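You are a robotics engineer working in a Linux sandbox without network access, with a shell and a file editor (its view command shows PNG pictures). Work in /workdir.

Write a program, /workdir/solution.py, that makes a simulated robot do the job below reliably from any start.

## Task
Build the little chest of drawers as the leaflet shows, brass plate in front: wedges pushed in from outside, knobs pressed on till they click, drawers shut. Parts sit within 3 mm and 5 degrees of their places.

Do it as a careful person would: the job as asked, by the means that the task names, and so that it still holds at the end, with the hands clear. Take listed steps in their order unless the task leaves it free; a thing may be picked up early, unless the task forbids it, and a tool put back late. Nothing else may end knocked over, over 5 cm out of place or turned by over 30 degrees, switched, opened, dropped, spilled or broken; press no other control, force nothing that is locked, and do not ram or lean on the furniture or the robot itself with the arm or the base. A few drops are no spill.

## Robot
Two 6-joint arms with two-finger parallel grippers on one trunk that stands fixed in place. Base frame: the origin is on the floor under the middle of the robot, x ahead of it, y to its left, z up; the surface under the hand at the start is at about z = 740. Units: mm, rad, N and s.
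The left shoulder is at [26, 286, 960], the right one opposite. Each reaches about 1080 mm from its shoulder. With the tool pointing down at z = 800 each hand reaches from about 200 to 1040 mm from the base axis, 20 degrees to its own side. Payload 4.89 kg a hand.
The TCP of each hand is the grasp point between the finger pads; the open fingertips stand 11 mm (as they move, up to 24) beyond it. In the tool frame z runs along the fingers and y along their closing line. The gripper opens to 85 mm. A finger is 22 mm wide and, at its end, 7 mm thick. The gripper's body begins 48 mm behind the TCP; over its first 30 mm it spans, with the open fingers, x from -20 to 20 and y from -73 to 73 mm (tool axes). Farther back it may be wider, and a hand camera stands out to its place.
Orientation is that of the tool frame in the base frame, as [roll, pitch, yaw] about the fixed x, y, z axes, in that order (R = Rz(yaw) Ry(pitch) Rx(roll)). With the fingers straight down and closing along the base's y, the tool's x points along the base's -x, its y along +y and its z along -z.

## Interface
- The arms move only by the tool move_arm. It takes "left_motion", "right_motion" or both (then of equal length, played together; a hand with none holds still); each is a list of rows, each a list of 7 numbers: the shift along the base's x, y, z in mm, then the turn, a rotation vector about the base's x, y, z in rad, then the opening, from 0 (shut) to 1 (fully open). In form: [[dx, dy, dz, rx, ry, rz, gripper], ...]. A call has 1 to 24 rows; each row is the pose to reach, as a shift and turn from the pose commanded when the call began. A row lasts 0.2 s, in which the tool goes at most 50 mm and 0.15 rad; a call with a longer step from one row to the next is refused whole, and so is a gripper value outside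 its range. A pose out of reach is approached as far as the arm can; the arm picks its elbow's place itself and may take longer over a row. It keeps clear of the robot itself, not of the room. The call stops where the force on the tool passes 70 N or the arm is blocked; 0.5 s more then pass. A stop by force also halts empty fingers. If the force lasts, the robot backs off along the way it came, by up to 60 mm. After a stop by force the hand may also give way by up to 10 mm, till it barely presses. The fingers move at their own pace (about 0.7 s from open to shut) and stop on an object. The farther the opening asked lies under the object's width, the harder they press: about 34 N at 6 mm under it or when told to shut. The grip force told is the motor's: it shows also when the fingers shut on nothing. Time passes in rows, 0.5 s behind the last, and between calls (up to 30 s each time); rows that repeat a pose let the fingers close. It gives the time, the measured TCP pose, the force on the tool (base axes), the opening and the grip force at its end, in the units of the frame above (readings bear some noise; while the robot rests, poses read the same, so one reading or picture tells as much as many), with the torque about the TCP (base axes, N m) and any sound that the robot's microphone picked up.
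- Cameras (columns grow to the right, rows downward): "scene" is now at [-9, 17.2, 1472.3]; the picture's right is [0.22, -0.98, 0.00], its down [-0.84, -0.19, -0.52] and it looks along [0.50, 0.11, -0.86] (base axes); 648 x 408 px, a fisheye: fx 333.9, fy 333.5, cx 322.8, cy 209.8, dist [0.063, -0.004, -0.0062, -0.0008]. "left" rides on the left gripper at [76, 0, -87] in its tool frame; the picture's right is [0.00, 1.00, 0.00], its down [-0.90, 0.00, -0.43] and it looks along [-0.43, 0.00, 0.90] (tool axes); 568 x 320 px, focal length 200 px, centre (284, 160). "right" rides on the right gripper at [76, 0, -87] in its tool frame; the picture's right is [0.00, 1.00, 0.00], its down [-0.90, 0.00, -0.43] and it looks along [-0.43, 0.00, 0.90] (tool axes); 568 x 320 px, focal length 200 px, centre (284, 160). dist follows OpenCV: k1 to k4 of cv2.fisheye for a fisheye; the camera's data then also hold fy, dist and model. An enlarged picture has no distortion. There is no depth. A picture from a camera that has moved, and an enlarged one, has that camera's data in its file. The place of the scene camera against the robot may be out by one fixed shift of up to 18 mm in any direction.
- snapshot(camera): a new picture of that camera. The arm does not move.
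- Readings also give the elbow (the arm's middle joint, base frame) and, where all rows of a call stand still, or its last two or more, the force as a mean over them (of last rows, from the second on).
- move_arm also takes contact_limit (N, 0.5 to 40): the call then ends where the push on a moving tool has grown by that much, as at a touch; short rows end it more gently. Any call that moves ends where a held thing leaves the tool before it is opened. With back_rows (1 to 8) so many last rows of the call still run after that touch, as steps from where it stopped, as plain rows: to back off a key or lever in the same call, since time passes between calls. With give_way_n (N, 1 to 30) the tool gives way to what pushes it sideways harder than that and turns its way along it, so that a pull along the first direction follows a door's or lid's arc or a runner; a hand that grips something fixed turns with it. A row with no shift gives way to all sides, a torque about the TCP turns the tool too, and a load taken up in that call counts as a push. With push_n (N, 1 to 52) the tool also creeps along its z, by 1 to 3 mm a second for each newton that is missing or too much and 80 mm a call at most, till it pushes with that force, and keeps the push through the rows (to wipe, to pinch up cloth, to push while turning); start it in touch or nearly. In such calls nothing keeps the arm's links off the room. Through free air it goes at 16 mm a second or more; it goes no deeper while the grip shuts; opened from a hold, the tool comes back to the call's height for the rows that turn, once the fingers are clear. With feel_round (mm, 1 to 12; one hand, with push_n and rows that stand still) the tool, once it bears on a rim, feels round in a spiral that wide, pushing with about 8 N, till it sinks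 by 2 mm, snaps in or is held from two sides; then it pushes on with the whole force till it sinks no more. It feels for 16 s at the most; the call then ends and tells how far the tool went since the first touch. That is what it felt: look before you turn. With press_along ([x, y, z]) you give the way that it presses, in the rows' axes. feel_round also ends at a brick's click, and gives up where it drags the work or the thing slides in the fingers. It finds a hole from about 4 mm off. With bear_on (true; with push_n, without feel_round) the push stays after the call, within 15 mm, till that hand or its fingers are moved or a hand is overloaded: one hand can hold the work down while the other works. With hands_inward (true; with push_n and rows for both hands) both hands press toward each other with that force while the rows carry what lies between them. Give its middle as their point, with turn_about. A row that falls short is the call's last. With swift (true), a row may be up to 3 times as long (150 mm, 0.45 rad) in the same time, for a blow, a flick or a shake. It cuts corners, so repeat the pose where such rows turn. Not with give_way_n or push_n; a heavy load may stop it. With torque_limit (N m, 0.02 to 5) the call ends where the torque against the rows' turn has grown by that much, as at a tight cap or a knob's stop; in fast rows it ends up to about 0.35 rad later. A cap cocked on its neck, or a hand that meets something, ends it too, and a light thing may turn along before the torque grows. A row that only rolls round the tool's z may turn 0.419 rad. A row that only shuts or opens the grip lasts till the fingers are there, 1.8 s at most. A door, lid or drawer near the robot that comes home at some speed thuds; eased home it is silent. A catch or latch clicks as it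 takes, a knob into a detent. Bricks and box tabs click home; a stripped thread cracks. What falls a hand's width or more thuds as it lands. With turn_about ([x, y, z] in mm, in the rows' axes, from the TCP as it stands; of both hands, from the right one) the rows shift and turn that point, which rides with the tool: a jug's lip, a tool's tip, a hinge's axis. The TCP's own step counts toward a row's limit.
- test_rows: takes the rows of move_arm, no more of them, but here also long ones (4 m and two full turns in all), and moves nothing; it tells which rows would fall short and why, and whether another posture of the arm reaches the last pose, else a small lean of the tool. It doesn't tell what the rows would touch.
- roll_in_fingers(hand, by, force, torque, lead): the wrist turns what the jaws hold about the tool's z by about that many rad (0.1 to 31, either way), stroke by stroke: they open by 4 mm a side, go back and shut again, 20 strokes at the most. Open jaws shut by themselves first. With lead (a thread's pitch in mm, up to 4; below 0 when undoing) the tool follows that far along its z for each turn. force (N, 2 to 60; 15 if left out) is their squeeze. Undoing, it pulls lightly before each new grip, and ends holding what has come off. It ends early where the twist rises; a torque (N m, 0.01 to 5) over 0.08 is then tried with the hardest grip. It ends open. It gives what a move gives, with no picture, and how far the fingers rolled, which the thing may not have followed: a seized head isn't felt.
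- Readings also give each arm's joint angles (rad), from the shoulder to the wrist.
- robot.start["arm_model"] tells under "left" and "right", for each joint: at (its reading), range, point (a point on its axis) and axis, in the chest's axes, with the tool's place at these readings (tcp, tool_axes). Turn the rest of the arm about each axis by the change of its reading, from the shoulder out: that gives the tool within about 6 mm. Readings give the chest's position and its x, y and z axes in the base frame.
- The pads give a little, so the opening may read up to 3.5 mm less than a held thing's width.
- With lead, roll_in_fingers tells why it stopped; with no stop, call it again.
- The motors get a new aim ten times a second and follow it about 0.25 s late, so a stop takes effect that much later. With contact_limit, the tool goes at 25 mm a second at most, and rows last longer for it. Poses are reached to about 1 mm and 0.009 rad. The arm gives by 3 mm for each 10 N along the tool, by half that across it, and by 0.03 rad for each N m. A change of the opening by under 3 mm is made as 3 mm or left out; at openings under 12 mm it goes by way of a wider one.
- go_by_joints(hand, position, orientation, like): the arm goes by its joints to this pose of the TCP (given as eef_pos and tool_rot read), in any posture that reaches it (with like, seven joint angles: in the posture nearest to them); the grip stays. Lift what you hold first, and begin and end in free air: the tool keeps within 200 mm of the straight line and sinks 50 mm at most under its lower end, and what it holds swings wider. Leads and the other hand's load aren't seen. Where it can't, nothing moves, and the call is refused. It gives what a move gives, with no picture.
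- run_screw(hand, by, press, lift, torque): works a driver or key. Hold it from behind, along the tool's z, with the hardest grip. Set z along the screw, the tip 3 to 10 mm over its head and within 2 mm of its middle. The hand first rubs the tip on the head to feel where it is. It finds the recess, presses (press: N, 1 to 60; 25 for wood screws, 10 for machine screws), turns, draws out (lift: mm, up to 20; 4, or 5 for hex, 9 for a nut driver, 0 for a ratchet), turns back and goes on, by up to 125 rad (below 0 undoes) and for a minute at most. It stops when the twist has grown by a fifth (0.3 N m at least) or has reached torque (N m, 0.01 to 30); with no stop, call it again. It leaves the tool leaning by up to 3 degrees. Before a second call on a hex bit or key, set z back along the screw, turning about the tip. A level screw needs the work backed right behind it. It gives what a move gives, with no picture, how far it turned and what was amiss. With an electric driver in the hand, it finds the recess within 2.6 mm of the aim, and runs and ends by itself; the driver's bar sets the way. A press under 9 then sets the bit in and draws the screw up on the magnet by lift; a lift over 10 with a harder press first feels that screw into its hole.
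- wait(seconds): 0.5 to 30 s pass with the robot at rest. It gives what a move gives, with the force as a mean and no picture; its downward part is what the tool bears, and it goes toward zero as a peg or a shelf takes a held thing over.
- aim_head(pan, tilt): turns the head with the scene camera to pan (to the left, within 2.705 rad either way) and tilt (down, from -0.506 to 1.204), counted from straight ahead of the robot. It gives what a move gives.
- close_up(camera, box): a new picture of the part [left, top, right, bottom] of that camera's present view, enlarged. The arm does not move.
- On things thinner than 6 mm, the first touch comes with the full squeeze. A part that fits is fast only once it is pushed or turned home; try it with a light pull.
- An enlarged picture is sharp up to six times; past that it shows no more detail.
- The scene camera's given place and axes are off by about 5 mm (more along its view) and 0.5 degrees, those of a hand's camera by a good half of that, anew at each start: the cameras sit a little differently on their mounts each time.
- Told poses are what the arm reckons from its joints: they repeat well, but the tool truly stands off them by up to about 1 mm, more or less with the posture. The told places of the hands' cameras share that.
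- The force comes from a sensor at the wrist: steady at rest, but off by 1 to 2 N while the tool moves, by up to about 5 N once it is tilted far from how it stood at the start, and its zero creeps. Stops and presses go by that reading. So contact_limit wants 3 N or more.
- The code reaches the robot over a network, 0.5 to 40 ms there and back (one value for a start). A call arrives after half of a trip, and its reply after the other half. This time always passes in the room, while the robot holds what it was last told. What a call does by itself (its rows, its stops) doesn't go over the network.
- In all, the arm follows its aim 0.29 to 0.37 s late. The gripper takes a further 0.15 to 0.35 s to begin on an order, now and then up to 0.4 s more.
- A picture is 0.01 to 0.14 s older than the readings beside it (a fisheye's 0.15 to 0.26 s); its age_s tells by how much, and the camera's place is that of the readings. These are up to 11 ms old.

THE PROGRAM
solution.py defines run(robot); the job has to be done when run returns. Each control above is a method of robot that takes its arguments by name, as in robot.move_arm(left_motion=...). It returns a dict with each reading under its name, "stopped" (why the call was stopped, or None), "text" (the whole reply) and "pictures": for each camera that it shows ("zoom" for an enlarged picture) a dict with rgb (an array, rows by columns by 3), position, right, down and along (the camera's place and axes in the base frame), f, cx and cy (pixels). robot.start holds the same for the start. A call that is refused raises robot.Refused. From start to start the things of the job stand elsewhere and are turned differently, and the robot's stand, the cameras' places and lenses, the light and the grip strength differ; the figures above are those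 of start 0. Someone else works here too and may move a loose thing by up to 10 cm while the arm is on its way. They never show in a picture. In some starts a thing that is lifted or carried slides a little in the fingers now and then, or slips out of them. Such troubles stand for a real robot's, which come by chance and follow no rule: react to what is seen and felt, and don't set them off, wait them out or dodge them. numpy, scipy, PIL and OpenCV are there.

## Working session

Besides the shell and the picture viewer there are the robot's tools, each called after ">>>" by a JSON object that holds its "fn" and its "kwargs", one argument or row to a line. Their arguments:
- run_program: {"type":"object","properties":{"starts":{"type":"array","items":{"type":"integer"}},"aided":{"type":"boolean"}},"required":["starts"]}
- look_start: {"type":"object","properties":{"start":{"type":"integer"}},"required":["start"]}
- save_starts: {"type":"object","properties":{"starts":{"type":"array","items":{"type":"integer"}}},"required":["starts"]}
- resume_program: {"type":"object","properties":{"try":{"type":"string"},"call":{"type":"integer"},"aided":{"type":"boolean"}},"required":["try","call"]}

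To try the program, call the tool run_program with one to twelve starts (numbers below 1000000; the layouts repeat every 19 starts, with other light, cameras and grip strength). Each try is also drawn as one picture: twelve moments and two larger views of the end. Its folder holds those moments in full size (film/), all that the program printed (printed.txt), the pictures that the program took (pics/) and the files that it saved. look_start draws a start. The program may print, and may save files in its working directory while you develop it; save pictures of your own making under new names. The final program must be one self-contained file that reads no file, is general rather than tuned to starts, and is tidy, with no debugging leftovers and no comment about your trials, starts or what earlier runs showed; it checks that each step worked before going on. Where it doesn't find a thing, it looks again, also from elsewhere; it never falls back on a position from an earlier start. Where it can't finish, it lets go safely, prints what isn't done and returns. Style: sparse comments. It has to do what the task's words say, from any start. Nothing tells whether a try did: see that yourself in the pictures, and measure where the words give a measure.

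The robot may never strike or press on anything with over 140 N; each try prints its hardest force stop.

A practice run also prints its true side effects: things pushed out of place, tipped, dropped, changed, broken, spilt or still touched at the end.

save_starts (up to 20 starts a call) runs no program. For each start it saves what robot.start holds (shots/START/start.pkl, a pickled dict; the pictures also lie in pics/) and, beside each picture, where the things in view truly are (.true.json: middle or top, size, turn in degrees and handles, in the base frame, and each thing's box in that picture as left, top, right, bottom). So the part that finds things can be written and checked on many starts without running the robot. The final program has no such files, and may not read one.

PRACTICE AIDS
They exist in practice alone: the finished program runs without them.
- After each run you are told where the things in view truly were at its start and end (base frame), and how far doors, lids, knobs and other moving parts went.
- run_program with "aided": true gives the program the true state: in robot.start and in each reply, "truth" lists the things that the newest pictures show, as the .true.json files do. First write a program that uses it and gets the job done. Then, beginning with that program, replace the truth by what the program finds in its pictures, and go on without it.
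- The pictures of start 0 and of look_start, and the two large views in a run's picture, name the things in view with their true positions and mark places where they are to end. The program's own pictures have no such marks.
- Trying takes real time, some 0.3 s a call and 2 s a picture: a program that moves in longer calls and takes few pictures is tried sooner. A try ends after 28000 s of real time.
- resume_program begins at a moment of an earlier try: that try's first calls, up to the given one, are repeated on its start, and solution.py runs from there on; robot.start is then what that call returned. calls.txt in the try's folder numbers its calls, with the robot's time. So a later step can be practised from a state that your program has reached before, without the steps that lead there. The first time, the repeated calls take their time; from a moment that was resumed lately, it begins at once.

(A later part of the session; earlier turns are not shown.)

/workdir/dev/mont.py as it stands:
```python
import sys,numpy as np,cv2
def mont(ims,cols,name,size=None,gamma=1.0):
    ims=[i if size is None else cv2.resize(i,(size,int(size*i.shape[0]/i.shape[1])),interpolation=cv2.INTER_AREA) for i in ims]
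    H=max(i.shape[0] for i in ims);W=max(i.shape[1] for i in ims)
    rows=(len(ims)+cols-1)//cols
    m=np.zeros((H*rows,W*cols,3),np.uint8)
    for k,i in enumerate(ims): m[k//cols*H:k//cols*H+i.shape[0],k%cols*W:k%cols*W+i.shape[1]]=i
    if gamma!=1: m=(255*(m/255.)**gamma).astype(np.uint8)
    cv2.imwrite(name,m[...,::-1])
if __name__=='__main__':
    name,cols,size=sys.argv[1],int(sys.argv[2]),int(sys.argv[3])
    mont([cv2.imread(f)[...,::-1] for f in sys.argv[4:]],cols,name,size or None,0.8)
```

>>> {"fn": "run_program", "kwargs": {
  "starts": [58,59,60,62,63,64,66,67,68,69,71,75],
  "aided": true
}}

```text
start 58: the program ran to its end; ended at 1334 s after 675 calls; force stops 0; side effects: none; picture: runs/020_start58/film.png
truly, at the start (base frame, mm): chest plinth middle [692.0, 154.0, 749.0], turned 122.0 degrees; left chest side middle [924.0, 274.0, 813.0], turned -139.0 degrees; right chest side middle [834.0, 194.0, 813.0], turned -139.0 degrees; chest partition middle [879.0, 234.0, 796.0], turned -139.0 degrees; chest backboard middle [933.0, 173.0, 789.0], turned -139.0 degrees; chest shelf middle [378.0, 28.0, 744.0], turned -126.0 degrees; chest shelf middle [503.0, -130.0, 744.0], turned 137.0 degrees; chest cover board middle [864.0, 418.0, 757.0], turned 45.0 degrees; tusk wedge middle [729.0, -72.0, 747.0], turned -141.0 degrees; tusk wedge middle [676.0, -162.0, 747.0], turned 34.0 degrees; small drawer middle [525.0, 115.0, 758.0], turned -139.0 degrees; small drawer middle [485.0, 33.0, 758.0], turned -134.0 degrees; small drawer middle [629.0, 33.0, 758.0], turned -134.0 degrees; small drawer middle [600.0, -49.0, 758.0], turned -143.0 degrees; drawer knob middle [587.0, -183.0, 763.0], turned -145.0 degrees;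 drawer knob middle [609.0, -214.0, 763.0], turned -145.0 degrees
truly, at the end (base frame, mm): chest plinth middle [690.0, 199.0, 749.0], turned -72.0 degrees; left chest side middle [671.0, 260.0, 809.0], turned -72.0 degrees; right chest side middle [711.0, 138.0, 809.0], turned -71.0 degrees; chest partition middle [685.0, 197.0, 792.0], turned -72.0 degrees; chest backboard middle [727.0, 211.0, 797.0], turned 108.0 degrees; chest shelf middle [696.0, 167.0, 799.0], turned -72.0 degrees; chest shelf middle [676.0, 228.0, 799.0], turned 108.0 degrees; chest cover board middle [690.0, 199.0, 857.0], turned -72.0 degrees; tusk wedge middle [710.0, 140.0, 859.0], turned 109.0 degrees; tusk wedge middle [671.0, 258.0, 859.0], turned -72.0 degrees; small drawer middle [696.0, 167.0, 776.0], turned -72.0 degrees; small drawer middle [676.0, 227.0, 821.0], turned -72.0 degrees; small drawer middle [696.0, 167.0, 821.0], turned -72.0 degrees; small drawer middle [676.0, 228.0, 776.0], turned -72.0 degrees; drawer knob middle [633.0, 213.0, 821.0], turned -72.0 degrees; drawer knob middle [653.0, 152.0, 776.0], turned -72.0 degrees
The chest is built.

start 59: the program ran to its end; ended at 1296 s after 668 calls; force stops 0; side effects: none; picture: runs/020_start59/film.png
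truly, at the start (base frame, mm): chest plinth middle [674.0, 245.0, 749.0], turned 93.0 degrees; left chest side middle [963.0, 404.0, 813.0], turned -146.0 degrees; right chest side middle [864.0, 336.0, 813.0], turned -146.0 degrees; chest partition middle [913.0, 370.0, 796.0], turned -146.0 degrees; chest backboard middle [960.0, 303.0, 789.0], turned -146.0 degrees; chest shelf middle [355.0, 39.0, 744.0], turned -125.0 degrees; chest shelf middle [447.0, -33.0, 744.0], turned -125.0 degrees; chest cover board middle [802.0, 494.0, 757.0], turned -139.0 degrees; tusk wedge middle [706.0, 62.0, 747.0], turned -132.0 degrees; tusk wedge middle [645.0, 19.0, 747.0], turned 172.0 degrees; small drawer middle [484.0, 199.0, 758.0], turned -144.0 degrees; small drawer middle [449.0, 103.0, 758.0], turned -158.0 degrees; small drawer middle [580.0, 84.0, 758.0], turned -133.0 degrees; small drawer middle [561.0, -6.0, 758.0], turned -134.0 degrees; drawer knob middle [553.0, -99.0, 763.0], turned -144.0 degrees; drawer knob middle [575.0, -129.0, 763.0], turned -144.0 degrees
truly, at the end (base frame, mm): chest plinth middle [712.0, 272.0, 749.0], turned -71.0 degrees; left chest side middle [692.0, 333.0, 809.0], turned -71.0 degrees; right chest side middle [733.0, 212.0, 809.0], turned -71.0 degrees; chest partition middle [707.0, 271.0, 792.0], turned -71.0 degrees; chest backboard middle [749.0, 285.0, 797.0], turned 109.0 degrees; chest shelf middle [698.0, 301.0, 799.0], turned -71.0 degrees; chest shelf middle [718.0, 241.0, 799.0], turned -71.0 degrees; chest cover board middle [712.0, 272.0, 857.0], turned 109.0 degrees; tusk wedge middle [692.0, 331.0, 859.0], turned -71.0 degrees; tusk wedge middle [732.0, 213.0, 859.0], turned 109.0 degrees; small drawer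 middle [697.0, 301.0, 776.0], turned -72.0 degrees; small drawer middle [718.0, 241.0, 776.0], turned -71.0 degrees; small drawer middle [718.0, 241.0, 821.0], turned -72.0 degrees; small drawer middle [698.0, 301.0, 821.0], turned -71.0 degrees; drawer knob middle [654.0, 287.0, 776.0], turned -72.0 degrees; drawer knob middle [675.0, 226.0, 776.0], turned -71.0 degrees
The chest is built.

start 60: the program ran to its end; ended at 1352 s after 701 calls; force stops 0; side effects: none; picture: runs/020_start60/film.png
truly, at the start (base frame, mm): chest plinth middle [628.0, 215.0, 749.0], turned -76.0 degrees; left chest side middle [933.0, 338.0, 813.0], turned -124.0 degrees; right chest side middle [867.0, 238.0, 813.0], turned -124.0 degrees; chest partition middle [900.0, 288.0, 796.0], turned -124.0 degrees; chest backboard middle [968.0, 243.0, 789.0], turned -124.0 degrees; chest shelf middle [334.0, 18.0, 744.0], turned -174.0 degrees; chest shelf middle [431.0, -87.0, 744.0], turned -133.0 degrees; chest cover board middle [800.0, 414.0, 757.0], turned -128.0 degrees; tusk wedge middle [701.0, 78.0, 747.0], turned -171.0 degrees; tusk wedge middle [634.0, -115.0, 747.0], turned 20.0 degrees; small drawer middle [478.0, 164.0, 758.0], turned -130.0 degrees; small drawer middle [415.0, 111.0, 758.0], turned -125.0 degrees; small drawer middle [529.0, 66.0, 758.0], turned -128.0 degrees; small drawer middle [496.0, -20.0, 758.0], turned -144.0 degrees; drawer knob middle [515.0, -124.0, 763.0], turned -150.0 degrees; drawer knob middle [534.0, -157.0, 763.0], turned -150.0 degrees
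truly, at the end (base frame, mm): chest plinth middle [666.0, 237.0, 749.0], turned -80.0 degrees; left chest side middle [654.0, 300.0, 809.0], turned -80.0 degrees; right chest side middle [677.0, 174.0, 809.0], turned -79.0 degrees; chest partition middle [660.0, 236.0, 792.0], turned -80.0 degrees; chest backboard middle [703.0, 244.0, 797.0], turned 100.0 degrees; chest shelf middle [667.0, 205.0, 799.0], turned -79.0 degrees; chest shelf middle [655.0, 267.0, 799.0], turned -80.0 degrees; chest cover board middle [665.0, 237.0, 857.0], turned 100.0 degrees; tusk wedge middle [677.0, 176.0, 859.0], turned 101.0 degrees; tusk wedge middle [654.0, 298.0, 859.0], turned -80.0 degrees; small drawer middle [667.0, 205.0, 776.0], turned -80.0 degrees; small drawer middle [655.0, 268.0, 821.0], turned -79.0 degrees; small drawer middle [667.0, 205.0, 821.0], turned -80.0 degrees; small drawer middle [655.0, 268.0, 776.0], turned -80.0 degrees; drawer knob middle [611.0, 259.0, 821.0], turned -79.0 degrees; drawer knob middle [622.0, 197.0, 776.0], turned 100.0 degrees
Setback: the shelf is not where it was
The chest is built.

start 62: the program ran to its end; ended at 1314 s after 688 calls; force stops 0; side effects: none; picture: runs/020_start62/film.png
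truly, at the start (base frame, mm): chest plinth middle [728.0, -42.0, 749.0], turned 178.0 degrees; left chest side middle [882.0, 212.0, 813.0], turned -134.0 degrees; right chest side middle [798.0, 126.0, 813.0], turned -134.0 degrees; chest partition middle [840.0, 169.0, 796.0], turned -134.0 degrees; chest backboard middle [899.0, 112.0, 789.0], turned -134.0 degrees; chest shelf middle [347.0, -153.0, 744.0], turned -35.0 degrees; chest shelf middle [473.0, -266.0, 744.0], turned -123.0 degrees; chest cover board middle [758.0, 283.0, 757.0], turned -140.0 degrees; tusk wedge middle [669.0, -182.0, 747.0], turned -131.0 degrees; tusk wedge middle [646.0, -304.0, 747.0], turned -74.0 degrees; small drawer middle [545.0, 47.0, 758.0], turned -132.0 degrees; small drawer middle [419.0, -25.0, 758.0], turned -130.0 degrees; small drawer middle [585.0, -127.0, 758.0], turned -130.0 degrees; small drawer middle [467.0, -126.0, 758.0], turned -154.0 degrees; drawer knob middle [571.0, -331.0, 763.0], turned -142.0 degrees; drawer knob middle [594.0, -361.0, 763.0], turned -142.0 degrees
truly, at the end (base frame, mm): chest plinth middle [664.0, 54.0, 749.0], turned -71.0 degrees; left chest side middle [643.0, 114.0, 809.0], turned -71.0 degrees; right chest side middle [685.0, -7.0, 809.0], turned -71.0 degrees; chest partition middle [659.0, 52.0, 792.0], turned -71.0 degrees; chest backboard middle [701.0, 66.0, 797.0], turned 109.0 degrees; chest shelf middle [670.0, 22.0, 799.0], turned 109.0 degrees; chest shelf middle [649.0, 83.0, 799.0], turned -71.0 degrees; chest cover board middle [664.0, 54.0, 857.0], turned 109.0 degrees; tusk wedge middle [684.0, -5.0, 859.0], turned 109.0 degrees; tusk wedge middle [644.0, 113.0, 859.0], turned -71.0 degrees; small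 drawer middle [649.0, 82.0, 776.0], turned -71.0 degrees; small drawer middle [649.0, 83.0, 821.0], turned -71.0 degrees; small drawer middle [670.0, 23.0, 821.0], turned -71.0 degrees; small drawer middle [670.0, 22.0, 776.0], turned -71.0 degrees; drawer knob middle [627.0, 8.0, 776.0], turned -71.0 degrees; drawer knob middle [606.0, 68.0, 776.0], turned 93.0 degrees
The chest is built.

start 63: the program ran to its end; ended at 1327 s after 697 calls; force stops 0; side effects: none; picture: runs/020_start63/film.png
truly, at the start (base frame, mm): chest plinth middle [730.0, -6.0, 749.0], turned -42.0 degrees; left chest side middle [936.0, 132.0, 813.0], turned -128.0 degrees; right chest side middle [862.0, 38.0, 813.0], turned -128.0 degrees; chest partition middle [899.0, 85.0, 796.0], turned -128.0 degrees; chest backboard middle [963.0, 34.0, 789.0], turned -128.0 degrees; chest shelf middle [361.0, -207.0, 744.0], turned -155.0 degrees; chest shelf middle [434.0, -329.0, 744.0], turned -133.0 degrees; chest cover board middle [777.0, 223.0, 757.0], turned -127.0 degrees; tusk wedge middle [691.0, -283.0, 747.0], turned -126.0 degrees; tusk wedge middle [560.0, -260.0, 747.0], turned 96.0 degrees; small drawer middle [567.0, -57.0, 758.0], turned -128.0 degrees; small drawer middle [444.0, -66.0, 758.0], turned -152.0 degrees; small drawer middle [649.0, -155.0, 758.0], turned -104.0 degrees; small drawer middle [486.0, -193.0, 758.0], turned -131.0 degrees; drawer knob middle [531.0, -341.0, 763.0], turned -138.0 degrees; drawer knob middle [557.0, -369.0, 763.0], turned -138.0 degrees
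truly, at the end (base frame, mm): chest plinth middle [700.0, 18.0, 749.0], turned -70.0 degrees; left chest side middle [678.0, 78.0, 809.0], turned -70.0 degrees; right chest side middle [723.0, -42.0, 809.0], turned -70.0 degrees; chest partition middle [695.0, 16.0, 792.0], turned -70.0 degrees; chest backboard middle [737.0, 31.0, 797.0], turned -70.0 degrees; chest shelf middle [685.0, 46.0, 799.0], turned -70.0 degrees; chest shelf middle [708.0, -14.0, 799.0], turned -70.0 degrees; chest cover board middle [701.0, 18.0, 857.0], turned 110.0 degrees; tusk wedge middle [723.0, -41.0, 859.0], turned 110.0 degrees; tusk wedge middle [679.0, 76.0, 859.0], turned -70.0 degrees; small drawer middle [707.0, -13.0, 821.0], turned -70.0 degrees; small drawer middle [706.0, -14.0, 776.0], turned -70.0 degrees; small drawer middle [685.0, 46.0, 821.0], turned -70.0 degrees; small drawer middle [684.0, 46.0, 776.0], turned -70.0 degrees; drawer knob middle [642.0, 30.0, 821.0], turned -70.0 degrees; drawer knob middle [642.0, 30.0, 776.0], turned -70.0 degrees
Setback: the wedge is not where it was
The chest is built.

start 64: the program ran to its end; ended at 1427 s after 743 calls; force stops 0; side effects: none; picture: runs/020_start64/film.png
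truly, at the start (base frame, mm): chest plinth middle [689.0, -109.0, 749.0], turned -48.0 degrees; left chest side middle [835.0, 97.0, 813.0], turned -112.0 degrees; right chest side middle [790.0, -15.0, 813.0], turned -112.0 degrees; chest partition middle [812.0, 41.0, 796.0], turned -112.0 degrees; chest backboard middle [888.0, 11.0, 789.0], turned -112.0 degrees; chest shelf middle [327.0, -232.0, 744.0], turned 48.0 degrees; chest shelf middle [543.0, -408.0, 744.0], turned 118.0 degrees; chest cover board middle [783.0, 237.0, 757.0], turned -130.0 degrees; tusk wedge middle [660.0, -238.0, 747.0], turned 115.0 degrees; tusk wedge middle [611.0, -321.0, 747.0], turned 5.0 degrees; small drawer middle [492.0, -72.0, 758.0], turned -140.0 degrees; small drawer middle [390.0, -162.0, 758.0], turned -123.0 degrees; small drawer middle [572.0, -146.0, 758.0], turned -134.0 degrees; small drawer middle [529.0, -247.0, 758.0], turned -152.0 degrees; drawer knob middle [446.0, -266.0, 763.0], turned -152.0 degrees; drawer knob middle [463.0, -300.0, 763.0], turned -152.0 degrees
truly, at the end (base frame, mm): chest plinth middle [657.0, 30.0, 749.0], turned -107.0 degrees; left chest side middle [676.0, 91.0, 809.0], turned -107.0 degrees; right chest side middle [639.0, -31.0, 809.0], turned -107.0 degrees; chest partition middle [652.0, 32.0, 792.0], turned -107.0 degrees; chest backboard middle [694.0, 19.0, 797.0], turned -107.0 degrees; chest shelf middle [644.0, 1.0, 799.0], turned 73.0 degrees; chest cover board middle [657.0, 30.0, 857.0], turned 73.0 degrees; tusk wedge middle [639.0, -29.0, 859.0], turned 73.0 degrees; tusk wedge middle [675.0, 90.0, 859.0], turned -107.0 degrees; small drawer middle [662.0, 62.0, 821.0], turned -107.0 degrees; small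 drawer middle [643.0, 1.0, 821.0], turned -107.0 degrees; small drawer middle [643.0, 1.0, 776.0], turned -107.0 degrees; small drawer middle [662.0, 62.0, 776.0], turned -107.0 degrees; drawer knob middle [600.0, 15.0, 776.0], turned -107.0 degrees; drawer knob middle [619.0, 75.0, 776.0], turned -107.0 degrees; drawer knob middle [600.0, 15.0, 821.0], turned -107.0 degrees
Setback: the drawer slipped out of the left hand
Setback: the knob does not sit in its place
Setback: the knob does not sit in its place
The chest is built.

start 66: the program ran to its end; ended at 1362 s after 705 calls; force stops 0; side effects: none; picture: runs/020_start66/film.png
truly, at the start (base frame, mm): chest plinth middle [718.0, 125.0, 749.0], turned 61.0 degrees; left chest side middle [956.0, 340.0, 813.0], turned -162.0 degrees; right chest side middle [842.0, 302.0, 813.0], turned -162.0 degrees; chest partition middle [899.0, 321.0, 796.0], turned -162.0 degrees; chest backboard middle [925.0, 244.0, 789.0], turned -162.0 degrees; chest shelf middle [351.0, -5.0, 744.0], turned 19.0 degrees; chest shelf middle [590.0, -252.0, 744.0], turned -38.0 degrees; chest cover board middle [770.0, 440.0, 757.0], turned -145.0 degrees; tusk wedge middle [642.0, -43.0, 747.0], turned 133.0 degrees; tusk wedge middle [599.0, -96.0, 747.0], turned -128.0 degrees; small drawer middle [512.0, 143.0, 758.0], turned -121.0 degrees; small drawer middle [440.0, 93.0, 758.0], turned -131.0 degrees; small drawer middle [577.0, 26.0, 758.0], turned -142.0 degrees; small drawer middle [491.0, -8.0, 758.0], turned -116.0 degrees; drawer knob middle [504.0, -154.0, 763.0], turned -121.0 degrees; drawer knob middle [537.0, -173.0, 763.0], turned -121.0 degrees
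truly, at the end (base frame, mm): chest plinth middle [679.0, 225.0, 749.0], turned -65.0 degrees; left chest side middle [652.0, 283.0, 809.0], turned -65.0 degrees; right chest side middle [707.0, 167.0, 809.0], turned -65.0 degrees; chest partition middle [674.0, 223.0, 792.0], turned -65.0 degrees; chest backboard middle [714.0, 241.0, 797.0], turned 115.0 degrees; chest shelf middle [662.0, 252.0, 799.0], turned 115.0 degrees; chest shelf middle [689.0, 194.0, 799.0], turned -65.0 degrees; chest cover board middle [679.0, 225.0, 857.0], turned 115.0 degrees; tusk wedge middle [705.0, 168.0, 859.0], turned 115.0 degrees; tusk wedge middle [653.0, 281.0, 859.0], turned -65.0 degrees; small drawer middle [688.0, 194.0, 821.0], turned -65.0 degrees; small drawer middle [661.0, 252.0, 776.0], turned -65.0 degrees; small drawer middle [688.0, 194.0, 776.0], turned -65.0 degrees; small drawer middle [661.0, 252.0, 821.0], turned -65.0 degrees; drawer knob middle [620.0, 233.0, 776.0], turned -65.0 degrees; drawer knob middle [620.0, 233.0, 821.0], turned 113.0 degrees
Setback: the knob does not sit in its place
The chest is built.

start 67: the program ran to its end; ended at 1615 s after 767 calls; force stops 0; side effects: none; picture: runs/020_start67/film.png
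truly, at the start (base frame, mm): chest plinth middle [623.0, 55.0, 749.0], turned 114.0 degrees; left chest side middle [905.0, 250.0, 813.0], turned -113.0 degrees; right chest side middle [858.0, 140.0, 813.0], turned -113.0 degrees; chest partition middle [882.0, 195.0, 796.0], turned -113.0 degrees; chest backboard middle [957.0, 163.0, 789.0], turned -113.0 degrees; chest shelf middle [390.0, -188.0, 744.0], turned 59.0 degrees; chest shelf middle [656.0, -388.0, 744.0], turned 144.0 degrees; chest cover board middle [786.0, 338.0, 757.0], turned 38.0 degrees; tusk wedge middle [719.0, -117.0, 747.0], turned 41.0 degrees; tusk wedge middle [645.0, -188.0, 747.0], turned 72.0 degrees; small drawer middle [426.0, 19.0, 758.0], turned -140.0 degrees; small drawer middle [364.0, -29.0, 758.0], turned -130.0 degrees; small drawer middle [542.0, -70.0, 758.0], turned -147.0 degrees; small drawer middle [504.0, -162.0, 758.0], turned -130.0 degrees; drawer knob middle [470.0, -221.0, 747.0], turned -118.0 degrees; drawer knob middle [500.0, -278.0, 763.0], turned -137.0 degrees
truly, at the end (base frame, mm): chest plinth middle [678.0, 105.0, 749.0], turned -79.0 degrees; left chest side middle [666.0, 167.0, 809.0], turned -79.0 degrees; right chest side middle [690.0, 41.0, 809.0], turned -79.0 degrees; chest partition middle [672.0, 104.0, 792.0], turned -79.0 degrees; chest backboard middle [716.0, 112.0, 797.0], turned 101.0 degrees; chest shelf middle [667.0, 135.0, 799.0], turned 101.0 degrees; chest shelf middle [679.0, 72.0, 799.0], turned 101.0 degrees; chest cover board middle [678.0, 104.0, 857.0], turned -79.0 degrees; tusk wedge middle [666.0, 165.0, 859.0], turned -79.0 degrees; tusk wedge middle [689.0, 43.0, 859.0], turned 101.0 degrees; small drawer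 middle [667.0, 135.0, 776.0], turned -79.0 degrees; small drawer middle [666.0, 135.0, 821.0], turned -79.0 degrees; small drawer middle [679.0, 73.0, 776.0], turned -79.0 degrees; small drawer middle [679.0, 72.0, 821.0], turned -79.0 degrees; drawer knob middle [591.0, 124.0, 753.0], turned -154.0 degrees; drawer knob middle [622.0, 127.0, 821.0], turned -79.0 degrees
Setback: the knob is not to be seen
Setback: there is no way to take the knob
Setback: there is no way to take the knob
Setback: there is no way to take the knob
Setback: there is no way to take the knob
Setback: there is no way to take the knob
Setback: there is no way to take the knob
Setback: there is no way to take the knob
Setback: there is no way to take the knob
Not done: knob

start 68: the program ran to its end; ended at 2633 s after 1399 calls; force stops 0; side effects: none; picture: runs/020_start68/film.png
truly, at the start (base frame, mm): chest plinth middle [746.0, 106.0, 749.0], turned -119.0 degrees; left chest side middle [971.0, 286.0, 813.0], turned -148.0 degrees; right chest side middle [869.0, 223.0, 813.0], turned -148.0 degrees; chest partition middle [920.0, 255.0, 796.0], turned -148.0 degrees; chest backboard middle [963.0, 185.0, 789.0], turned -148.0 degrees; chest shelf middle [370.0, -33.0, 744.0], turned -168.0 degrees; chest shelf middle [482.0, -105.0, 744.0], turned -138.0 degrees; chest cover board middle [757.0, 358.0, 757.0], turned -140.0 degrees; tusk wedge middle [696.0, -104.0, 747.0], turned -83.0 degrees; tusk wedge middle [606.0, -132.0, 747.0], turned 140.0 degrees; small drawer middle [535.0, 95.0, 758.0], turned -147.0 degrees; small drawer middle [452.0, 27.0, 758.0], turned -139.0 degrees; small drawer middle [630.0, 0.0, 758.0], turned -116.0 degrees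; small drawer middle [548.0, -53.0, 758.0], turned -144.0 degrees; drawer knob middle [573.0, -218.0, 763.0], turned -125.0 degrees; drawer knob middle [604.0, -239.0, 763.0], turned -125.0 degrees
truly, at the end (base frame, mm): chest plinth middle [737.0, 116.0, 749.0], turned -123.0 degrees; left chest side middle [773.0, 169.0, 809.0], turned -123.0 degrees; right chest side middle [703.0, 62.0, 809.0], turned -123.0 degrees; chest partition middle [733.0, 119.0, 792.0], turned -123.0 degrees; chest backboard middle [770.0, 95.0, 797.0], turned -123.0 degrees; chest shelf middle [716.0, 91.0, 799.0], turned -123.0 degrees; chest shelf middle [751.0, 145.0, 799.0], turned -123.0 degrees; chest cover board middle [737.0, 116.0, 857.0], turned -123.0 degrees; tusk wedge middle [771.0, 168.0, 859.0], turned -123.0 degrees; tusk wedge middle [703.0, 64.0, 859.0], turned 57.0 degrees; small drawer middle [751.0, 145.0, 776.0], turned -123.0 degrees; small drawer middle [751.0, 145.0, 821.0], turned -123.0 degrees; small drawer middle [716.0, 92.0, 776.0], turned -123.0 degrees; small drawer middle [716.0, 91.0, 821.0], turned -123.0 degrees; drawer knob middle [713.0, 170.0, 776.0], turned 54.0 degrees; drawer knob middle [678.0, 116.0, 776.0], turned 57.0 degrees
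Setback: the cover slipped out of the left hand
Setback: the knob is not to be seen
Setback: there is no way to take the knob
Setback: no knob is to be seen
Setback: no knob is to be seen
Setback: no knob is to be seen
Setback: no knob is to be seen
Setback: no knob is to be seen
Setback: no knob is to be seen
Setback: no knob is to be seen
Not done: knob

start 69: the program ran to its end; ended at 1783 s after 827 calls; force stops 0; side effects: none; picture: runs/020_start69/film.png
truly, at the start (base frame, mm): chest plinth middle [748.0, -104.0, 749.0], turned -56.0 degrees; left chest side middle [965.0, 136.0, 813.0], turned -143.0 degrees; right chest side middle [869.0, 64.0, 813.0], turned -143.0 degrees; chest partition middle [917.0, 100.0, 796.0], turned -143.0 degrees; chest backboard middle [966.0, 35.0, 789.0], turned -143.0 degrees; chest shelf middle [426.0, -259.0, 744.0], turned -61.0 degrees; chest shelf middle [595.0, -483.0, 744.0], turned -15.0 degrees; chest cover board middle [680.0, 128.0, 757.0], turned 18.0 degrees; tusk wedge middle [655.0, -212.0, 747.0], turned -136.0 degrees; tusk wedge middle [577.0, -300.0, 747.0], turned 69.0 degrees; small drawer middle [536.0, -9.0, 758.0], turned -134.0 degrees; small drawer middle [377.0, -138.0, 758.0], turned -143.0 degrees; small drawer middle [586.0, -169.0, 758.0], turned -153.0 degrees; small drawer middle [531.0, -228.0, 758.0], turned -141.0 degrees; drawer knob middle [498.0, -346.0, 763.0], turned -159.0 degrees; drawer knob middle [512.0, -382.0, 763.0], turned -159.0 degrees
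truly, at the end (base frame, mm): chest plinth middle [737.0, -43.0, 749.0], turned -137.0 degrees; left chest side middle [784.0, 1.0, 809.0], turned -137.0 degrees; right chest side middle [690.0, -86.0, 809.0], turned -137.0 degrees; chest partition middle [733.0, -39.0, 792.0], turned -136.0 degrees; chest backboard middle [763.0, -71.0, 797.0], turned -137.0 degrees; chest cover board middle [737.0, -43.0, 857.0], turned 43.0 degrees; tusk wedge middle [691.0, -85.0, 859.0], turned 43.0 degrees; tusk wedge middle [783.0, 0.0, 859.0], turned -137.0 degrees; small drawer middle [710.0, -61.0, 821.0], turned -137.0 degrees; small drawer middle [710.0, -61.0, 776.0], turned -137.0 degrees; small drawer middle [756.0, -17.0, 776.0], turned -136.0 degrees; drawer knob middle [467.0, -284.0, 753.0], turned -159.0 degrees; drawer knob middle [679.0, -28.0, 776.0], turned -137.0 degrees; drawer knob middle [466.0, -101.0, 746.0], turned -138.0 degrees; knob block middle [487.0, -371.0, 749.0], turned -159.0 degrees
Setback: the partition slipped out of the left hand
Setback: the knob slipped out of the right hand
Setback: the knob is not to be seen
Setback: the knob is not where it was
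Setback: the knob is not where it was
Setback: the knob is not where it was
Setback: the knob is not where it was
Setback: the knob is not where it was
Setback: the knob is not where it was
Not done: knob, knob

start 71: the program ran to its end; ended at 428 s after 241 calls; force stops 0; side effects: none; picture: runs/020_start71/film.png
truly, at the start (base frame, mm): chest plinth middle [405.0, 26.0, 749.0], turned 1.0 degrees; left chest side middle [436.0, 343.0, 813.0], turned -83.0 degrees; right chest side middle [449.0, 224.0, 813.0], turned -83.0 degrees; chest partition middle [443.0, 284.0, 796.0], turned -83.0 degrees; chest backboard middle [524.0, 293.0, 789.0], turned -83.0 degrees; chest shelf middle [278.0, -287.0, 744.0], turned 180.0 degrees; chest shelf middle [470.0, -251.0, 744.0], turned 167.0 degrees; chest cover board middle [299.0, 314.0, 757.0], turned -95.0 degrees; tusk wedge middle [546.0, -102.0, 747.0], turned -135.0 degrees; tusk wedge middle [697.0, -149.0, 747.0], turned 1.0 degrees; small drawer middle [277.0, -94.0, 758.0], turned -98.0 degrees; small drawer middle [263.0, -196.0, 758.0], turned -75.0 degrees; small drawer middle [428.0, -111.0, 758.0], turned -110.0 degrees; small drawer middle [366.0, -230.0, 758.0], turned -88.0 degrees; drawer knob middle [598.0, -290.0, 763.0], turned -60.0 degrees; drawer knob middle [666.0, -250.0, 746.0], turned 41.0 degrees
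truly, at the end (base frame, mm): chest plinth middle [500.0, 56.0, 749.0], turned -92.0 degrees; left chest side middle [503.0, 120.0, 809.0], turned -92.0 degrees; right chest side middle [498.0, -8.0, 809.0], turned -92.0 degrees; chest partition middle [495.0, 57.0, 792.0], turned -92.0 degrees; chest backboard middle [539.0, 55.0, 797.0], turned -92.0 degrees; chest shelf middle [278.0, -287.0, 744.0], turned 180.0 degrees; chest shelf middle [470.0, -251.0, 744.0], turned 167.0 degrees; chest cover board middle [259.0, 283.0, 757.0], turned -94.0 degrees; tusk wedge middle [546.0, -102.0, 747.0], turned -135.0 degrees; tusk wedge middle [697.0, -149.0, 747.0], turned 1.0 degrees; small drawer middle [277.0, -94.0, 758.0], turned -98.0 degrees; small drawer middle [263.0, -196.0, 758.0], turned -75.0 degrees; small drawer middle [428.0, -111.0, 758.0], turned -110.0 degrees; small drawer middle [366.0, -230.0, 758.0], turned -88.0 degrees; drawer knob middle [598.0, -290.0, 763.0], turned -60.0 degrees; drawer knob middle [666.0, -250.0, 746.0], turned 41.0 degrees
Setback: the cover is not where it was
Setback: there is no way to take the cover
Setback: there is no way to take the cover
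Setback: there is no way to take the cover
Setback: there is no way to take the cover
Setback: there is no way to take the cover
Setback: there is no way to take the cover
Setback: there is no way to take the cover
Not done: cover, wedge, wedge, shelf, shelf, drawer, drawer, drawer, drawer, knob, knob, knob, knob

start 75: the program ran to its end; ended at 1281 s after 684 calls; force stops 0; side effects: none; picture: runs/020_start75/film.png
truly, at the start (base frame, mm): chest plinth middle [560.0, 3.0, 749.0], turned 77.0 degrees; left chest side middle [603.0, 308.0, 813.0], turned -72.0 degrees; right chest side middle [640.0, 194.0, 813.0], turned -72.0 degrees; chest partition middle [621.0, 251.0, 796.0], turned -72.0 degrees; chest backboard middle [699.0, 277.0, 789.0], turned -72.0 degrees; chest shelf middle [401.0, -367.0, 744.0], turned -10.0 degrees; chest shelf middle [574.0, -366.0, 744.0], turned 121.0 degrees; chest cover board middle [462.0, 295.0, 757.0], turned -83.0 degrees; tusk wedge middle [729.0, -96.0, 747.0], turned -52.0 degrees; tusk wedge middle [735.0, -175.0, 747.0], turned 36.0 degrees; small drawer middle [405.0, -99.0, 758.0], turned -102.0 degrees; small drawer middle [421.0, -236.0, 758.0], turned -86.0 degrees; small drawer middle [606.0, -166.0, 758.0], turned -100.0 degrees; small drawer middle [527.0, -258.0, 758.0], turned -124.0 degrees; drawer knob middle [726.0, -282.0, 763.0], turned -89.0 degrees; drawer knob middle [773.0, -241.0, 746.0], turned 67.0 degrees
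truly, at the end (base frame, mm): chest plinth middle [592.0, 7.0, 749.0], turned -100.0 degrees; left chest side middle [603.0, 70.0, 809.0], turned -100.0 degrees; right chest side middle [581.0, -57.0, 809.0], turned -100.0 degrees; chest partition middle [586.0, 8.0, 792.0], turned -100.0 degrees; chest backboard middle [630.0, 0.0, 797.0], turned -100.0 degrees; chest shelf middle [582.0, -24.0, 799.0], turned 80.0 degrees; chest shelf middle [593.0, 39.0, 799.0], turned 80.0 degrees; chest cover board middle [592.0, 7.0, 857.0], turned -100.0 degrees; tusk wedge middle [581.0, -55.0, 859.0], turned 80.0 degrees; tusk wedge middle [603.0, 68.0, 859.0], turned -100.0 degrees; small drawer middle [582.0, -23.0, 821.0], turned -100.0 degrees; small drawer middle [593.0, 39.0, 776.0], turned -100.0 degrees; small drawer middle [582.0, -24.0, 776.0], turned -100.0 degrees; small drawer middle [593.0, 39.0, 821.0], turned -100.0 degrees; drawer knob middle [537.0, -15.0, 821.0], turned -100.0 degrees; drawer knob middle [548.0, 47.0, 776.0], turned 80.0 degrees
Setback: the knob is not where it was
The chest is built.
```

```bash
cd /workdir; cat > dev/lg.sh <<'EOF'
#!/bin/bash
# lg.sh run from_pattern nlines
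grep -v 'TRUE' runs/$1/log.txt | awk -v p="$2" 'f||$0~p{f=1;print}' | head -${3:-60} | cut -c1-${4:-190}
EOF
chmod +x dev/lg.sh; for s in 64 66 67 68 69 71 75 60 63; do echo "--- $s"; grep SETBACK runs/020_start$s/log.txt | head -4 | cut -c1-200; done; grep -h '^== ' runs/020_start67/log.txt | sed -n 16,21p
```

```text
--- 64
SETBACK at call 407 Failed the drawer slipped out of the left hand | follow:1199 < glide:1207 < take:1757 < fetch:1949 < mount:2089
SETBACK at call 635 Failed the knob does not sit in its place | seat:2047 < mount:2094
SETBACK at call 706 Failed the knob does not sit in its place | seat:2047 < mount:2094
--- 66
SETBACK at call 587 Failed the knob does not sit in its place | seat:2047 < mount:2094
--- 67
SETBACK at call 584 Failed the knob is not to be seen | measure:1698 < seat:2037 < mount:2094
SETBACK at call 722 Failed there is no way to take the knob | fetch:1947 < mount:2089
SETBACK at call 731 Failed there is no way to take the knob | fetch:1947 < mount:2089
SETBACK at call 737 Failed there is no way to take the knob | fetch:1947 < mount:2089
--- 68
SETBACK at call 192 Failed the cover slipped out of the left hand | follow:1199 < glide:1207 < take:1757 < fetch:1949 < mount:2089
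SETBACK at call 647 Failed the knob is not to be seen | measure:1698 < seat:2037 < mount:2094
SETBACK at call 736 Failed there is no way to take the knob | fetch:1947 < mount:2089
SETBACK at call 833 Failed no knob is to be seen | fetch:1942 < mount:2089
--- 69
SETBACK at call 119 Failed the partition slipped out of the left hand | follow:1199 < glide:1207 < take:1757 < fetch:1949 < mount:2089
SETBACK at call 627 Failed the knob slipped out of the right hand | follow:1199 < travel:1508 < insert:1961 < mount:2091
SETBACK at call 711 Failed the knob is not to be seen | measure:1698 < seat:2037 < mount:2094
SETBACK at call 745 Failed the knob is not where it was | inspect:1639 < grasp:1733 < take:1756 < bring:1782 < rearrange:1847 < ease:1868 < <genexpr>:1875 < eased_plan:1875 < fetch:1945 < mount:2089
--- 71
SETBACK at call 193 Failed the cover is not where it was | inspect:1639 < grasp:1733 < take:1756 < fetch:1949 < mount:2089
SETBACK at call 204 Failed there is no way to take the cover | fetch:1947 < mount:2089
SETBACK at call 211 Failed there is no way to take the cover | fetch:1947 < mount:2089
SETBACK at call 217 Failed there is no way to take the cover | fetch:1947 < mount:2089
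--- 75
SETBACK at call 537 Failed the knob is not where it was | inspect:1639 < grasp:1733 < take:1756 < fetch:1949 < mount:2089
--- 60
SETBACK at call 307 Failed the shelf is not where it was | inspect:1639 < grasp:1733 < take:1756 < fetch:1949 < mount:2089
--- 63
SETBACK at call 209 Failed the wedge is not where it was | inspect:1639 < grasp:1733 < take:1756 < fetch:1949 < mount:2089
== call 643 clock 1192.9 real 2168 cpu 220: knob
== call 691 clock 1316.2 real 2511 cpu 299: knob
== call 722 clock 1379.3 real 2639 cpu 306: knob
== call 731 clock 1421.9 real 2762 cpu 390: knob
== call 737 clock 1454.1 real 2869 cpu 471: knob
== call 743 clock 1486.3 real 2976 cpu 549: knob
```

```bash
cd /workdir; for s in 67 68; do echo "--- $s"; awk '/^== .*knob/{f=1} f' runs/020_start$s/log.txt | sed 's/TRUE.*small [^d]*/TRUE ../' | uniq | awk '/SETBACK/{n++} n<2' | tail -n 75 | cut -c1-170 | grep -v '^   fit plinth' | awk -v s=$s 's==67 && NR<=0{next} {print}' > /tmp/k$s.txt; done; awk '/^== .*knob/{f=1} f' runs/020_start67/log.txt | sed 's/TRUE.*small [^d]*/TRUE ../' | uniq | grep -v '^   fit plinth' | head -60 | cut -c1-170
```

```text
--- 67
--- 68
== call 512 clock 942.6 real 1618 cpu 178: knob
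take knob left 4.17 [ 475.32 -224.32  747.44]
      TRUE ..
  inspect knob 0.6 134 [-1.03  0.72  0.26  0.02  0.03  0.88]
  at grasp [ 0.18 -0.73 -0.52] [ 0.3  1.6 -0.2]
  width 14.8 [0.3 1.5 0. ]
  watch 3 [-0.01  0.07  0.18]
      TRUE ..drawer[-32.1, -76.3, 18.0]
   fit knob 1 75 [0.9  0.16 0.   0.4  0.02 0.36]
   fit knob 0 92 [0.79]
  measure [ 0.4  0.1  0.7 -0.2  0.9 -0. ] [-0.9  7.9  0.3] [-0.6 -0.7 -0.3]
  steady [ 0.39  0.01 -0.81] [-4.1 -4.4 31.5] 0.0
   feel [-5.58 -0.6   0.07] [-1.6 -1.  -0.4]
  entered 0 False 0.0 [-0.53 -5.59  0.06] [-1.6 -1.  -0.4]
  watch 3 [0.19 0.27 0.39]
      TRUE ..drawer[-38.2, -76.1, 18.0]
   fit knob 1 75 [0.91 0.17 0.26 0.27 0.02 0.26]
   fit knob 0 69 [0.82]
  measure [ 0.5 -0.1 -2.  -1.4  6.7 -0.2] [ 2.1 -6.6 -0.2] [-2.1  3.4  0.3]
      TRUE ..drawer[-38.2, -76.1, 18.0]
   fit knob 1 74 [0.91]
   fit knob 0 69 [0.84]
  measure [-0.  -0.  -0.1 -0.   0.1 -0.2] [ 0.1  0.  -0.1] [-2.2  3.9  0.2]
  steady [-0.32  0.86 -0.53] [-4.2 -4.5 31.8] 0.0
   feel [-4.67 -0.86 -0.33] [ 0.8 -0.3  0. ]
   feel [-4.68 -1.06 -0.33] [ 1.1 -0.5  0. ]
   feel [-3.57 -0.97 -1.03] [-1.2  0.   0.1]
   feel [-3.69 -0.58  0.08] [0.7 0.3 0.1]
   feel [-3.46 -0.24 -0.33] [0.4 0.2 0.6]
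  entered 1 True 0.0 [-1.54 -3.43 -0.34] [0.4 0.2 0.6]
   press 7.44
   press 3.54
   press -0.18
  watch 0 []
      TRUE ..drawer[-33.0, -54.7, 21.0]
   fit knob 0 69 [0.6  0.19 0.36 0.58 0.34 0.43]
  measure [ 2.6  0.8  3.3 -0.5  2.6  0. ] [1.  0.7 0.1] [0. 0. 0.]
  seen [-0.83  3.91 -1.12 -0.17  0.05  0.11] -3.93 -3.88 1.5
  watch 3 [0.2  0.21 0.29]
      TRUE ..drawer[-33.3, -77.1, -5.0]
   fit knob 1 73 [0.22]
   fit knob 0 112 [0.01]
SETBACK at call 584 Failed the knob is not to be seen | measure:1698 < seat:2037 < mount:2094
      TRUE ..drawer[-33.3, -77.1, -5.0]
missing {} gone []
      TRUE ..drawer[-33.3, -77.1, -5.0]
  inspect knob 0.12 178 [-0.56 -0.87 -0.3  -0.    0.   -1.97]
      TRUE ..drawer[-33.3, -77.1, -5.0]
  in chest knob [0.24]
      TRUE ..drawer[-33.3, -77.1, -5.0]
== call 602 clock 1100.5 real 1988 cpu 203: knob
take knob right 2.31 [ 471.84 -303.52  757.98]
      TRUE ..drawer[-33.3, -77.1, -5.0]
  inspect knob 0.81 130 [ 0.21 -0.65  0.39  0.02  0.02  0.  ]
  at grasp [-0.06 -0.08  0.14] [-1.   1.8  0.1]
  width 14.4 [-0.6  1.6 -0.8]
  watch 14 [0.29 0.3  0.31]
      TRUE ..drawer[-33.3, -77.1, -5.0]
   fit knob 0 68 [0.89 0.35 0.88 0.85 0.13 0.85]
  measure [-0.6 -0.5  0.1  0.  -0.  -0. ] [-1.  -0.8 -0.3] [0. 0. 0.]
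```

```bash
cd /workdir; for s in 68 69; do echo ---- $s; grep -v '^   fit plinth' runs/020_start$s/log.txt | sed 's/TRUE.*small [^d]*/TRUE ../' | uniq | grep -B26 -A8 -m1 'SETBACK.*knob is not to be seen' | cut -c1-170; done
```

```text
---- 68
  entered 0 False 0.0 [-0.26 -4.38 -0.38] [-1.6  1.7  0.5]
  watch 2 [0.14 0.29]
      TRUE ..drawer[-32.7, -49.8, 18.0]
   fit knob 1 79 [0.9  0.03 0.46 0.22 0.34 0.16]
   fit knob 0 90 [0.87]
  measure [-0.6  0.4  0.5 -1.2 -1.7  0.1] [ 0.8 -0.3 -0.1] [-0.7 -2.8  0.6]
  steady [ 0.84 -0.16 -1.09] [-5.8  0.8 31.6] 0.0
   feel [-3.9   2.68  0.69] [-0.6  1.   0.4]
   feel [-3.5   2.58  0.09] [-1.2  1.2  0.3]
   feel [-2.9   2.77 -0.11] [-2.1  1.4  0.7]
   feel [-3.29  1.99 -0.5 ] [-1.   1.6  0.4]
   feel [-2.81  1.96 -0.01] [-2.8  1.8  0.8]
  entered 1 True 0.0 [-1.16 -3.43 -0.01] [-2.8  1.8  0.8]
   press 9.15
   press 5.63
   press 3.53
   press 1.22
  watch 0 []
      TRUE ..drawer[-33.1, -50.1, 18.0]
   fit knob 0 122 [0.6  0.43 0.48 0.64 0.75 0.66]
  measure [ -4.8   3.3   4.2 -14.5 -21.5   0. ] [ 3.6 -1.8 -0.1] [0. 0. 0.]
  seen [-0.55 -0.81 -0.47 -0.12 -0.24 -0.2 ] 0.78 0.84 1.5
  watch 4 [0.13 0.17 0.19]
      TRUE ..drawer[-33.1, -50.1, 18.0]
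   fit knob 1 87 [0.04]
   fit knob 0 131 [0.02]
SETBACK at call 647 Failed the knob is not to be seen | measure:1698 < seat:2037 < mount:2094
      TRUE ..drawer[-33.1, -50.1, 18.0]
missing {} gone []
      TRUE ..drawer[-33.1, -50.1, 18.0]
  inspect knob 0.17 172 [-0.33  1.03  0.01 -0.    0.    4.75]
      TRUE ..drawer[-33.1, -50.1, 18.0]
  in chest knob [0.27]
      TRUE ..drawer[-33.1, -50.1, 18.0]
== call 666 clock 1181.1 real 2127 cpu 210: knob
---- 69
  measure [-1.3  1.6 -5.8 15.9 15.   0. ] [ 1.1 -0.2 -0.1] [-0.5  0.7  0.6]
      TRUE ..drawer[32.2, -50.5, 18.0]
   fit knob 1 49 [0.34]
   fit knob 0 68 [0.82]
  measure [ 1.1 -1.2  1.2 -3.8 -3.6  0. ] [-0.  0.  0.] [-0.5  0.6  0.6]
  watch 2 [0.46 0.48]
      TRUE ..drawer[32.2, -50.5, 18.0]
   fit knob 1 38 [0.58 0.47 0.   0.56 0.   0.  ]
   fit knob 0 77 [0.61]
  measure [-0.1  0.2 -0.9  2.4  2.2  0.1] [-0.  0.  0.] [-0.4  0.9  0.5]
  steady [ 0.36 -0.34  1.22] [-5.1  2.3 30.2] 20.0
   feel [-3.2   2.41  0.23] [-3.  -1.5 -1.9]
   feel [-1.6   2.52 -0.27] [-4.7 -0.5 -2. ]
  entered 1 True 0.0 [-0.57 -2.93  0.83] [-4.7 -0.5 -2. ]
   press 4.58
   press 3.76
   press 1.0
  watch 0 []
      TRUE ..drawer[32.2, -50.5, 18.0]
   fit knob 0 60 [0.35 0.45 0.46 0.29 0.38 0.46]
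  measure [ 1.7 -2.7 -3.7 -0.  -0.  -0. ] [ 0.9 -0.4  0.7] [0. 0. 0.]
  seen [-0.48  4.47 -0.06 -0.45  0.32  0.17] -4.53 -4.41 1.5
  watch 5 [0.31 0.61 0.7 ]
      TRUE ..drawer[32.2, -50.5, 18.0]
   fit knob 1 94 [0.1]
   fit knob 0 84 [0.05]
SETBACK at call 711 Failed the knob is not to be seen | measure:1698 < seat:2037 < mount:2094
      TRUE ..drawer[32.2, -50.5, 18.0]
missing {} gone []
      TRUE ..drawer[32.2, -50.5, 18.0]
  inspect knob 0.49 173 [ 0.59  0.21 -0.2   0.   -0.   -6.83]
== call 724 clock 1391.3 real 2544 cpu 254: knob
  rearrange knob inf inf None
  rearrange knob inf 6.66 None
  rearrange knob inf inf None
```

```bash
cd /workdir; ls runs/020_start67/seen/05[1-6]*.jpg runs/020_start68/seen/0{58,59,60,61,62}*.jpg | xargs -n1 basename | tr '\n' ' '; grep -v TRUE runs/020_start67/log.txt | awk '/^== call 512/{f=1} f' | grep 'fit plinth' | head -6;  grep -v TRUE runs/020_start68/log.txt | grep -B42 -m1 'SETBACK.*knob is not to be seen' | head -26 | cut -c1-150
```

```text
0512_drawer_0.jpg 0516_inspect_knob.jpg 0529_knob_0.jpg 0529_knob_1.jpg 0543_knob_0.jpg 0543_knob_1.jpg 0545_knob_0.jpg 0545_knob_1.jpg 0580_inspect_knob.jpg 0593_knob_0.jpg 0593_knob_1.jpg 0595_knob_0.jpg 0595_knob_1.jpg 0609_knob_0.jpg 0609_knob_1.jpg    fit plinth 1 680 [0.65]
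   fit plinth 0 339 [0.4]
   fit plinth 1 688 [0.65]
   fit plinth 0 333 [0.62]
   fit plinth 1 703 [0.65]
   fit plinth 0 381 [0.54]
  width 14.8 [0.7 3.2 0. ]
  watch 7 [0.15 0.16 0.25]
   fit plinth 1 619 [0.57]
   fit plinth 0 316 [0.62]
   fit knob 1 80 [0.89 0.3  0.4  0.36 0.04 0.19]
   fit knob 0 83 [0.82]
  measure [-0.7  0.5 -1.1  2.6  3.9  0.1] [0.3 0.4 0.1] [-1.1 -3.2  0.2]
   fit plinth 1 620 [0.56]
   fit plinth 0 323 [0.62]
   fit knob 1 80 [0.9]
   fit knob 0 83 [0.8]
  measure [-0.1  0.  -0.   0.1  0.1  0.1] [-0.  0.  0.] [-1.2 -3.5  0.2]
  steady [ 1.2   0.16 -1.31] [-5.6  0.2 31.7] 0.0
   feel [-3.49  2.66 -0.38] [-1.6  1.7  0.5]
  entered 0 False 0.0 [-0.26 -4.38 -0.38] [-1.6  1.7  0.5]
  watch 2 [0.14 0.29]
   fit plinth 1 743 [0.58]
   fit plinth 0 383 [0.62]
   fit knob 1 79 [0.9  0.03 0.46 0.22 0.34 0.16]
   fit knob 0 90 [0.87]
  measure [-0.6  0.4  0.5 -1.2 -1.7  0.1] [ 0.8 -0.3 -0.1] [-0.7 -2.8  0.6]
  steady [ 0.84 -0.16 -1.09] [-5.8  0.8 31.6] 0.0
   feel [-3.9   2.68  0.69] [-0.6  1.   0.4]
   feel [-3.5   2.58  0.09] [-1.2  1.2  0.3]
   feel [-2.9   2.77 -0.11] [-2.1  1.4  0.7]
   feel [-3.29  1.99 -0.5 ] [-1.   1.6  0.4]ls: cannot access 'runs/020_start68/seen/061*.jpg': No such file or directory
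ls: cannot access 'runs/020_start68/seen/062*.jpg': No such file or directory
```

```bash
cd /workdir; A=runs/020_start67/seen; B=runs/020_start68/seen; python3 dev/mont.py pics/m.png 3 640 $A/0529_knob_0.jpg $A/0529_knob_1.jpg $A/0545_knob_0.jpg $A/0545_knob_1.jpg $B/0595_knob_0.jpg $B/0595_knob_1.jpg; grep 'lens' runs/020_start6[78]/log.txt; for s in 58 59 60 62 63 64 66 67 68 69 75; do echo $s $(grep '  measure' runs/020_start$s/log.txt | sed 's/.*\[\(.*\)\]$/\1/' | awk '{d=sqrt($1*$1+$2*$2+$3*$3); printf "%.0f", d}'); done
```

```text
runs/020_start67/log.txt:lens left 4 [-0.69  0.87 -2.71  0.19  0.09  0.08] [623.41  55.2  757.93] 1.87
runs/020_start67/log.txt:lens right 4 [-0.91  0.33 -4.63 -0.04 -0.17  0.01] [622.39  54.42 758.04] 1.36
runs/020_start68/log.txt:lens left 4 [-0.79  1.3  -2.9   0.23  0.05 -0.05] [746.08 105.31 757.85] 1.69
runs/020_start68/log.txt:lens right 4 [ 2.47  3.97 -4.02  0.   -0.13 -0.14] [746.57 105.92 757.84] 1.59
58 11111112111000110111111111111111110110010010021331111
59 11111111111111121111111101121111111111101110242122111
60 1111111112212222211111112211122112111101101110131123232
62 1100111010101111110011111101111011011110000021021221213
63 111111111101110100011011111101111001110000003121100111
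64 11111111221121101121222221111122111211101210243321222121
66 11111111111111110112121110001111011111111111014122112233
67 22111112211111111211111111211111111222011101440000122222
68 11111112110111011122122121011122221111111211103334301223
69 111100011111211101101111222111111111012201110321221110
75 1011101222122011222221122221211111112221011110221242113
```

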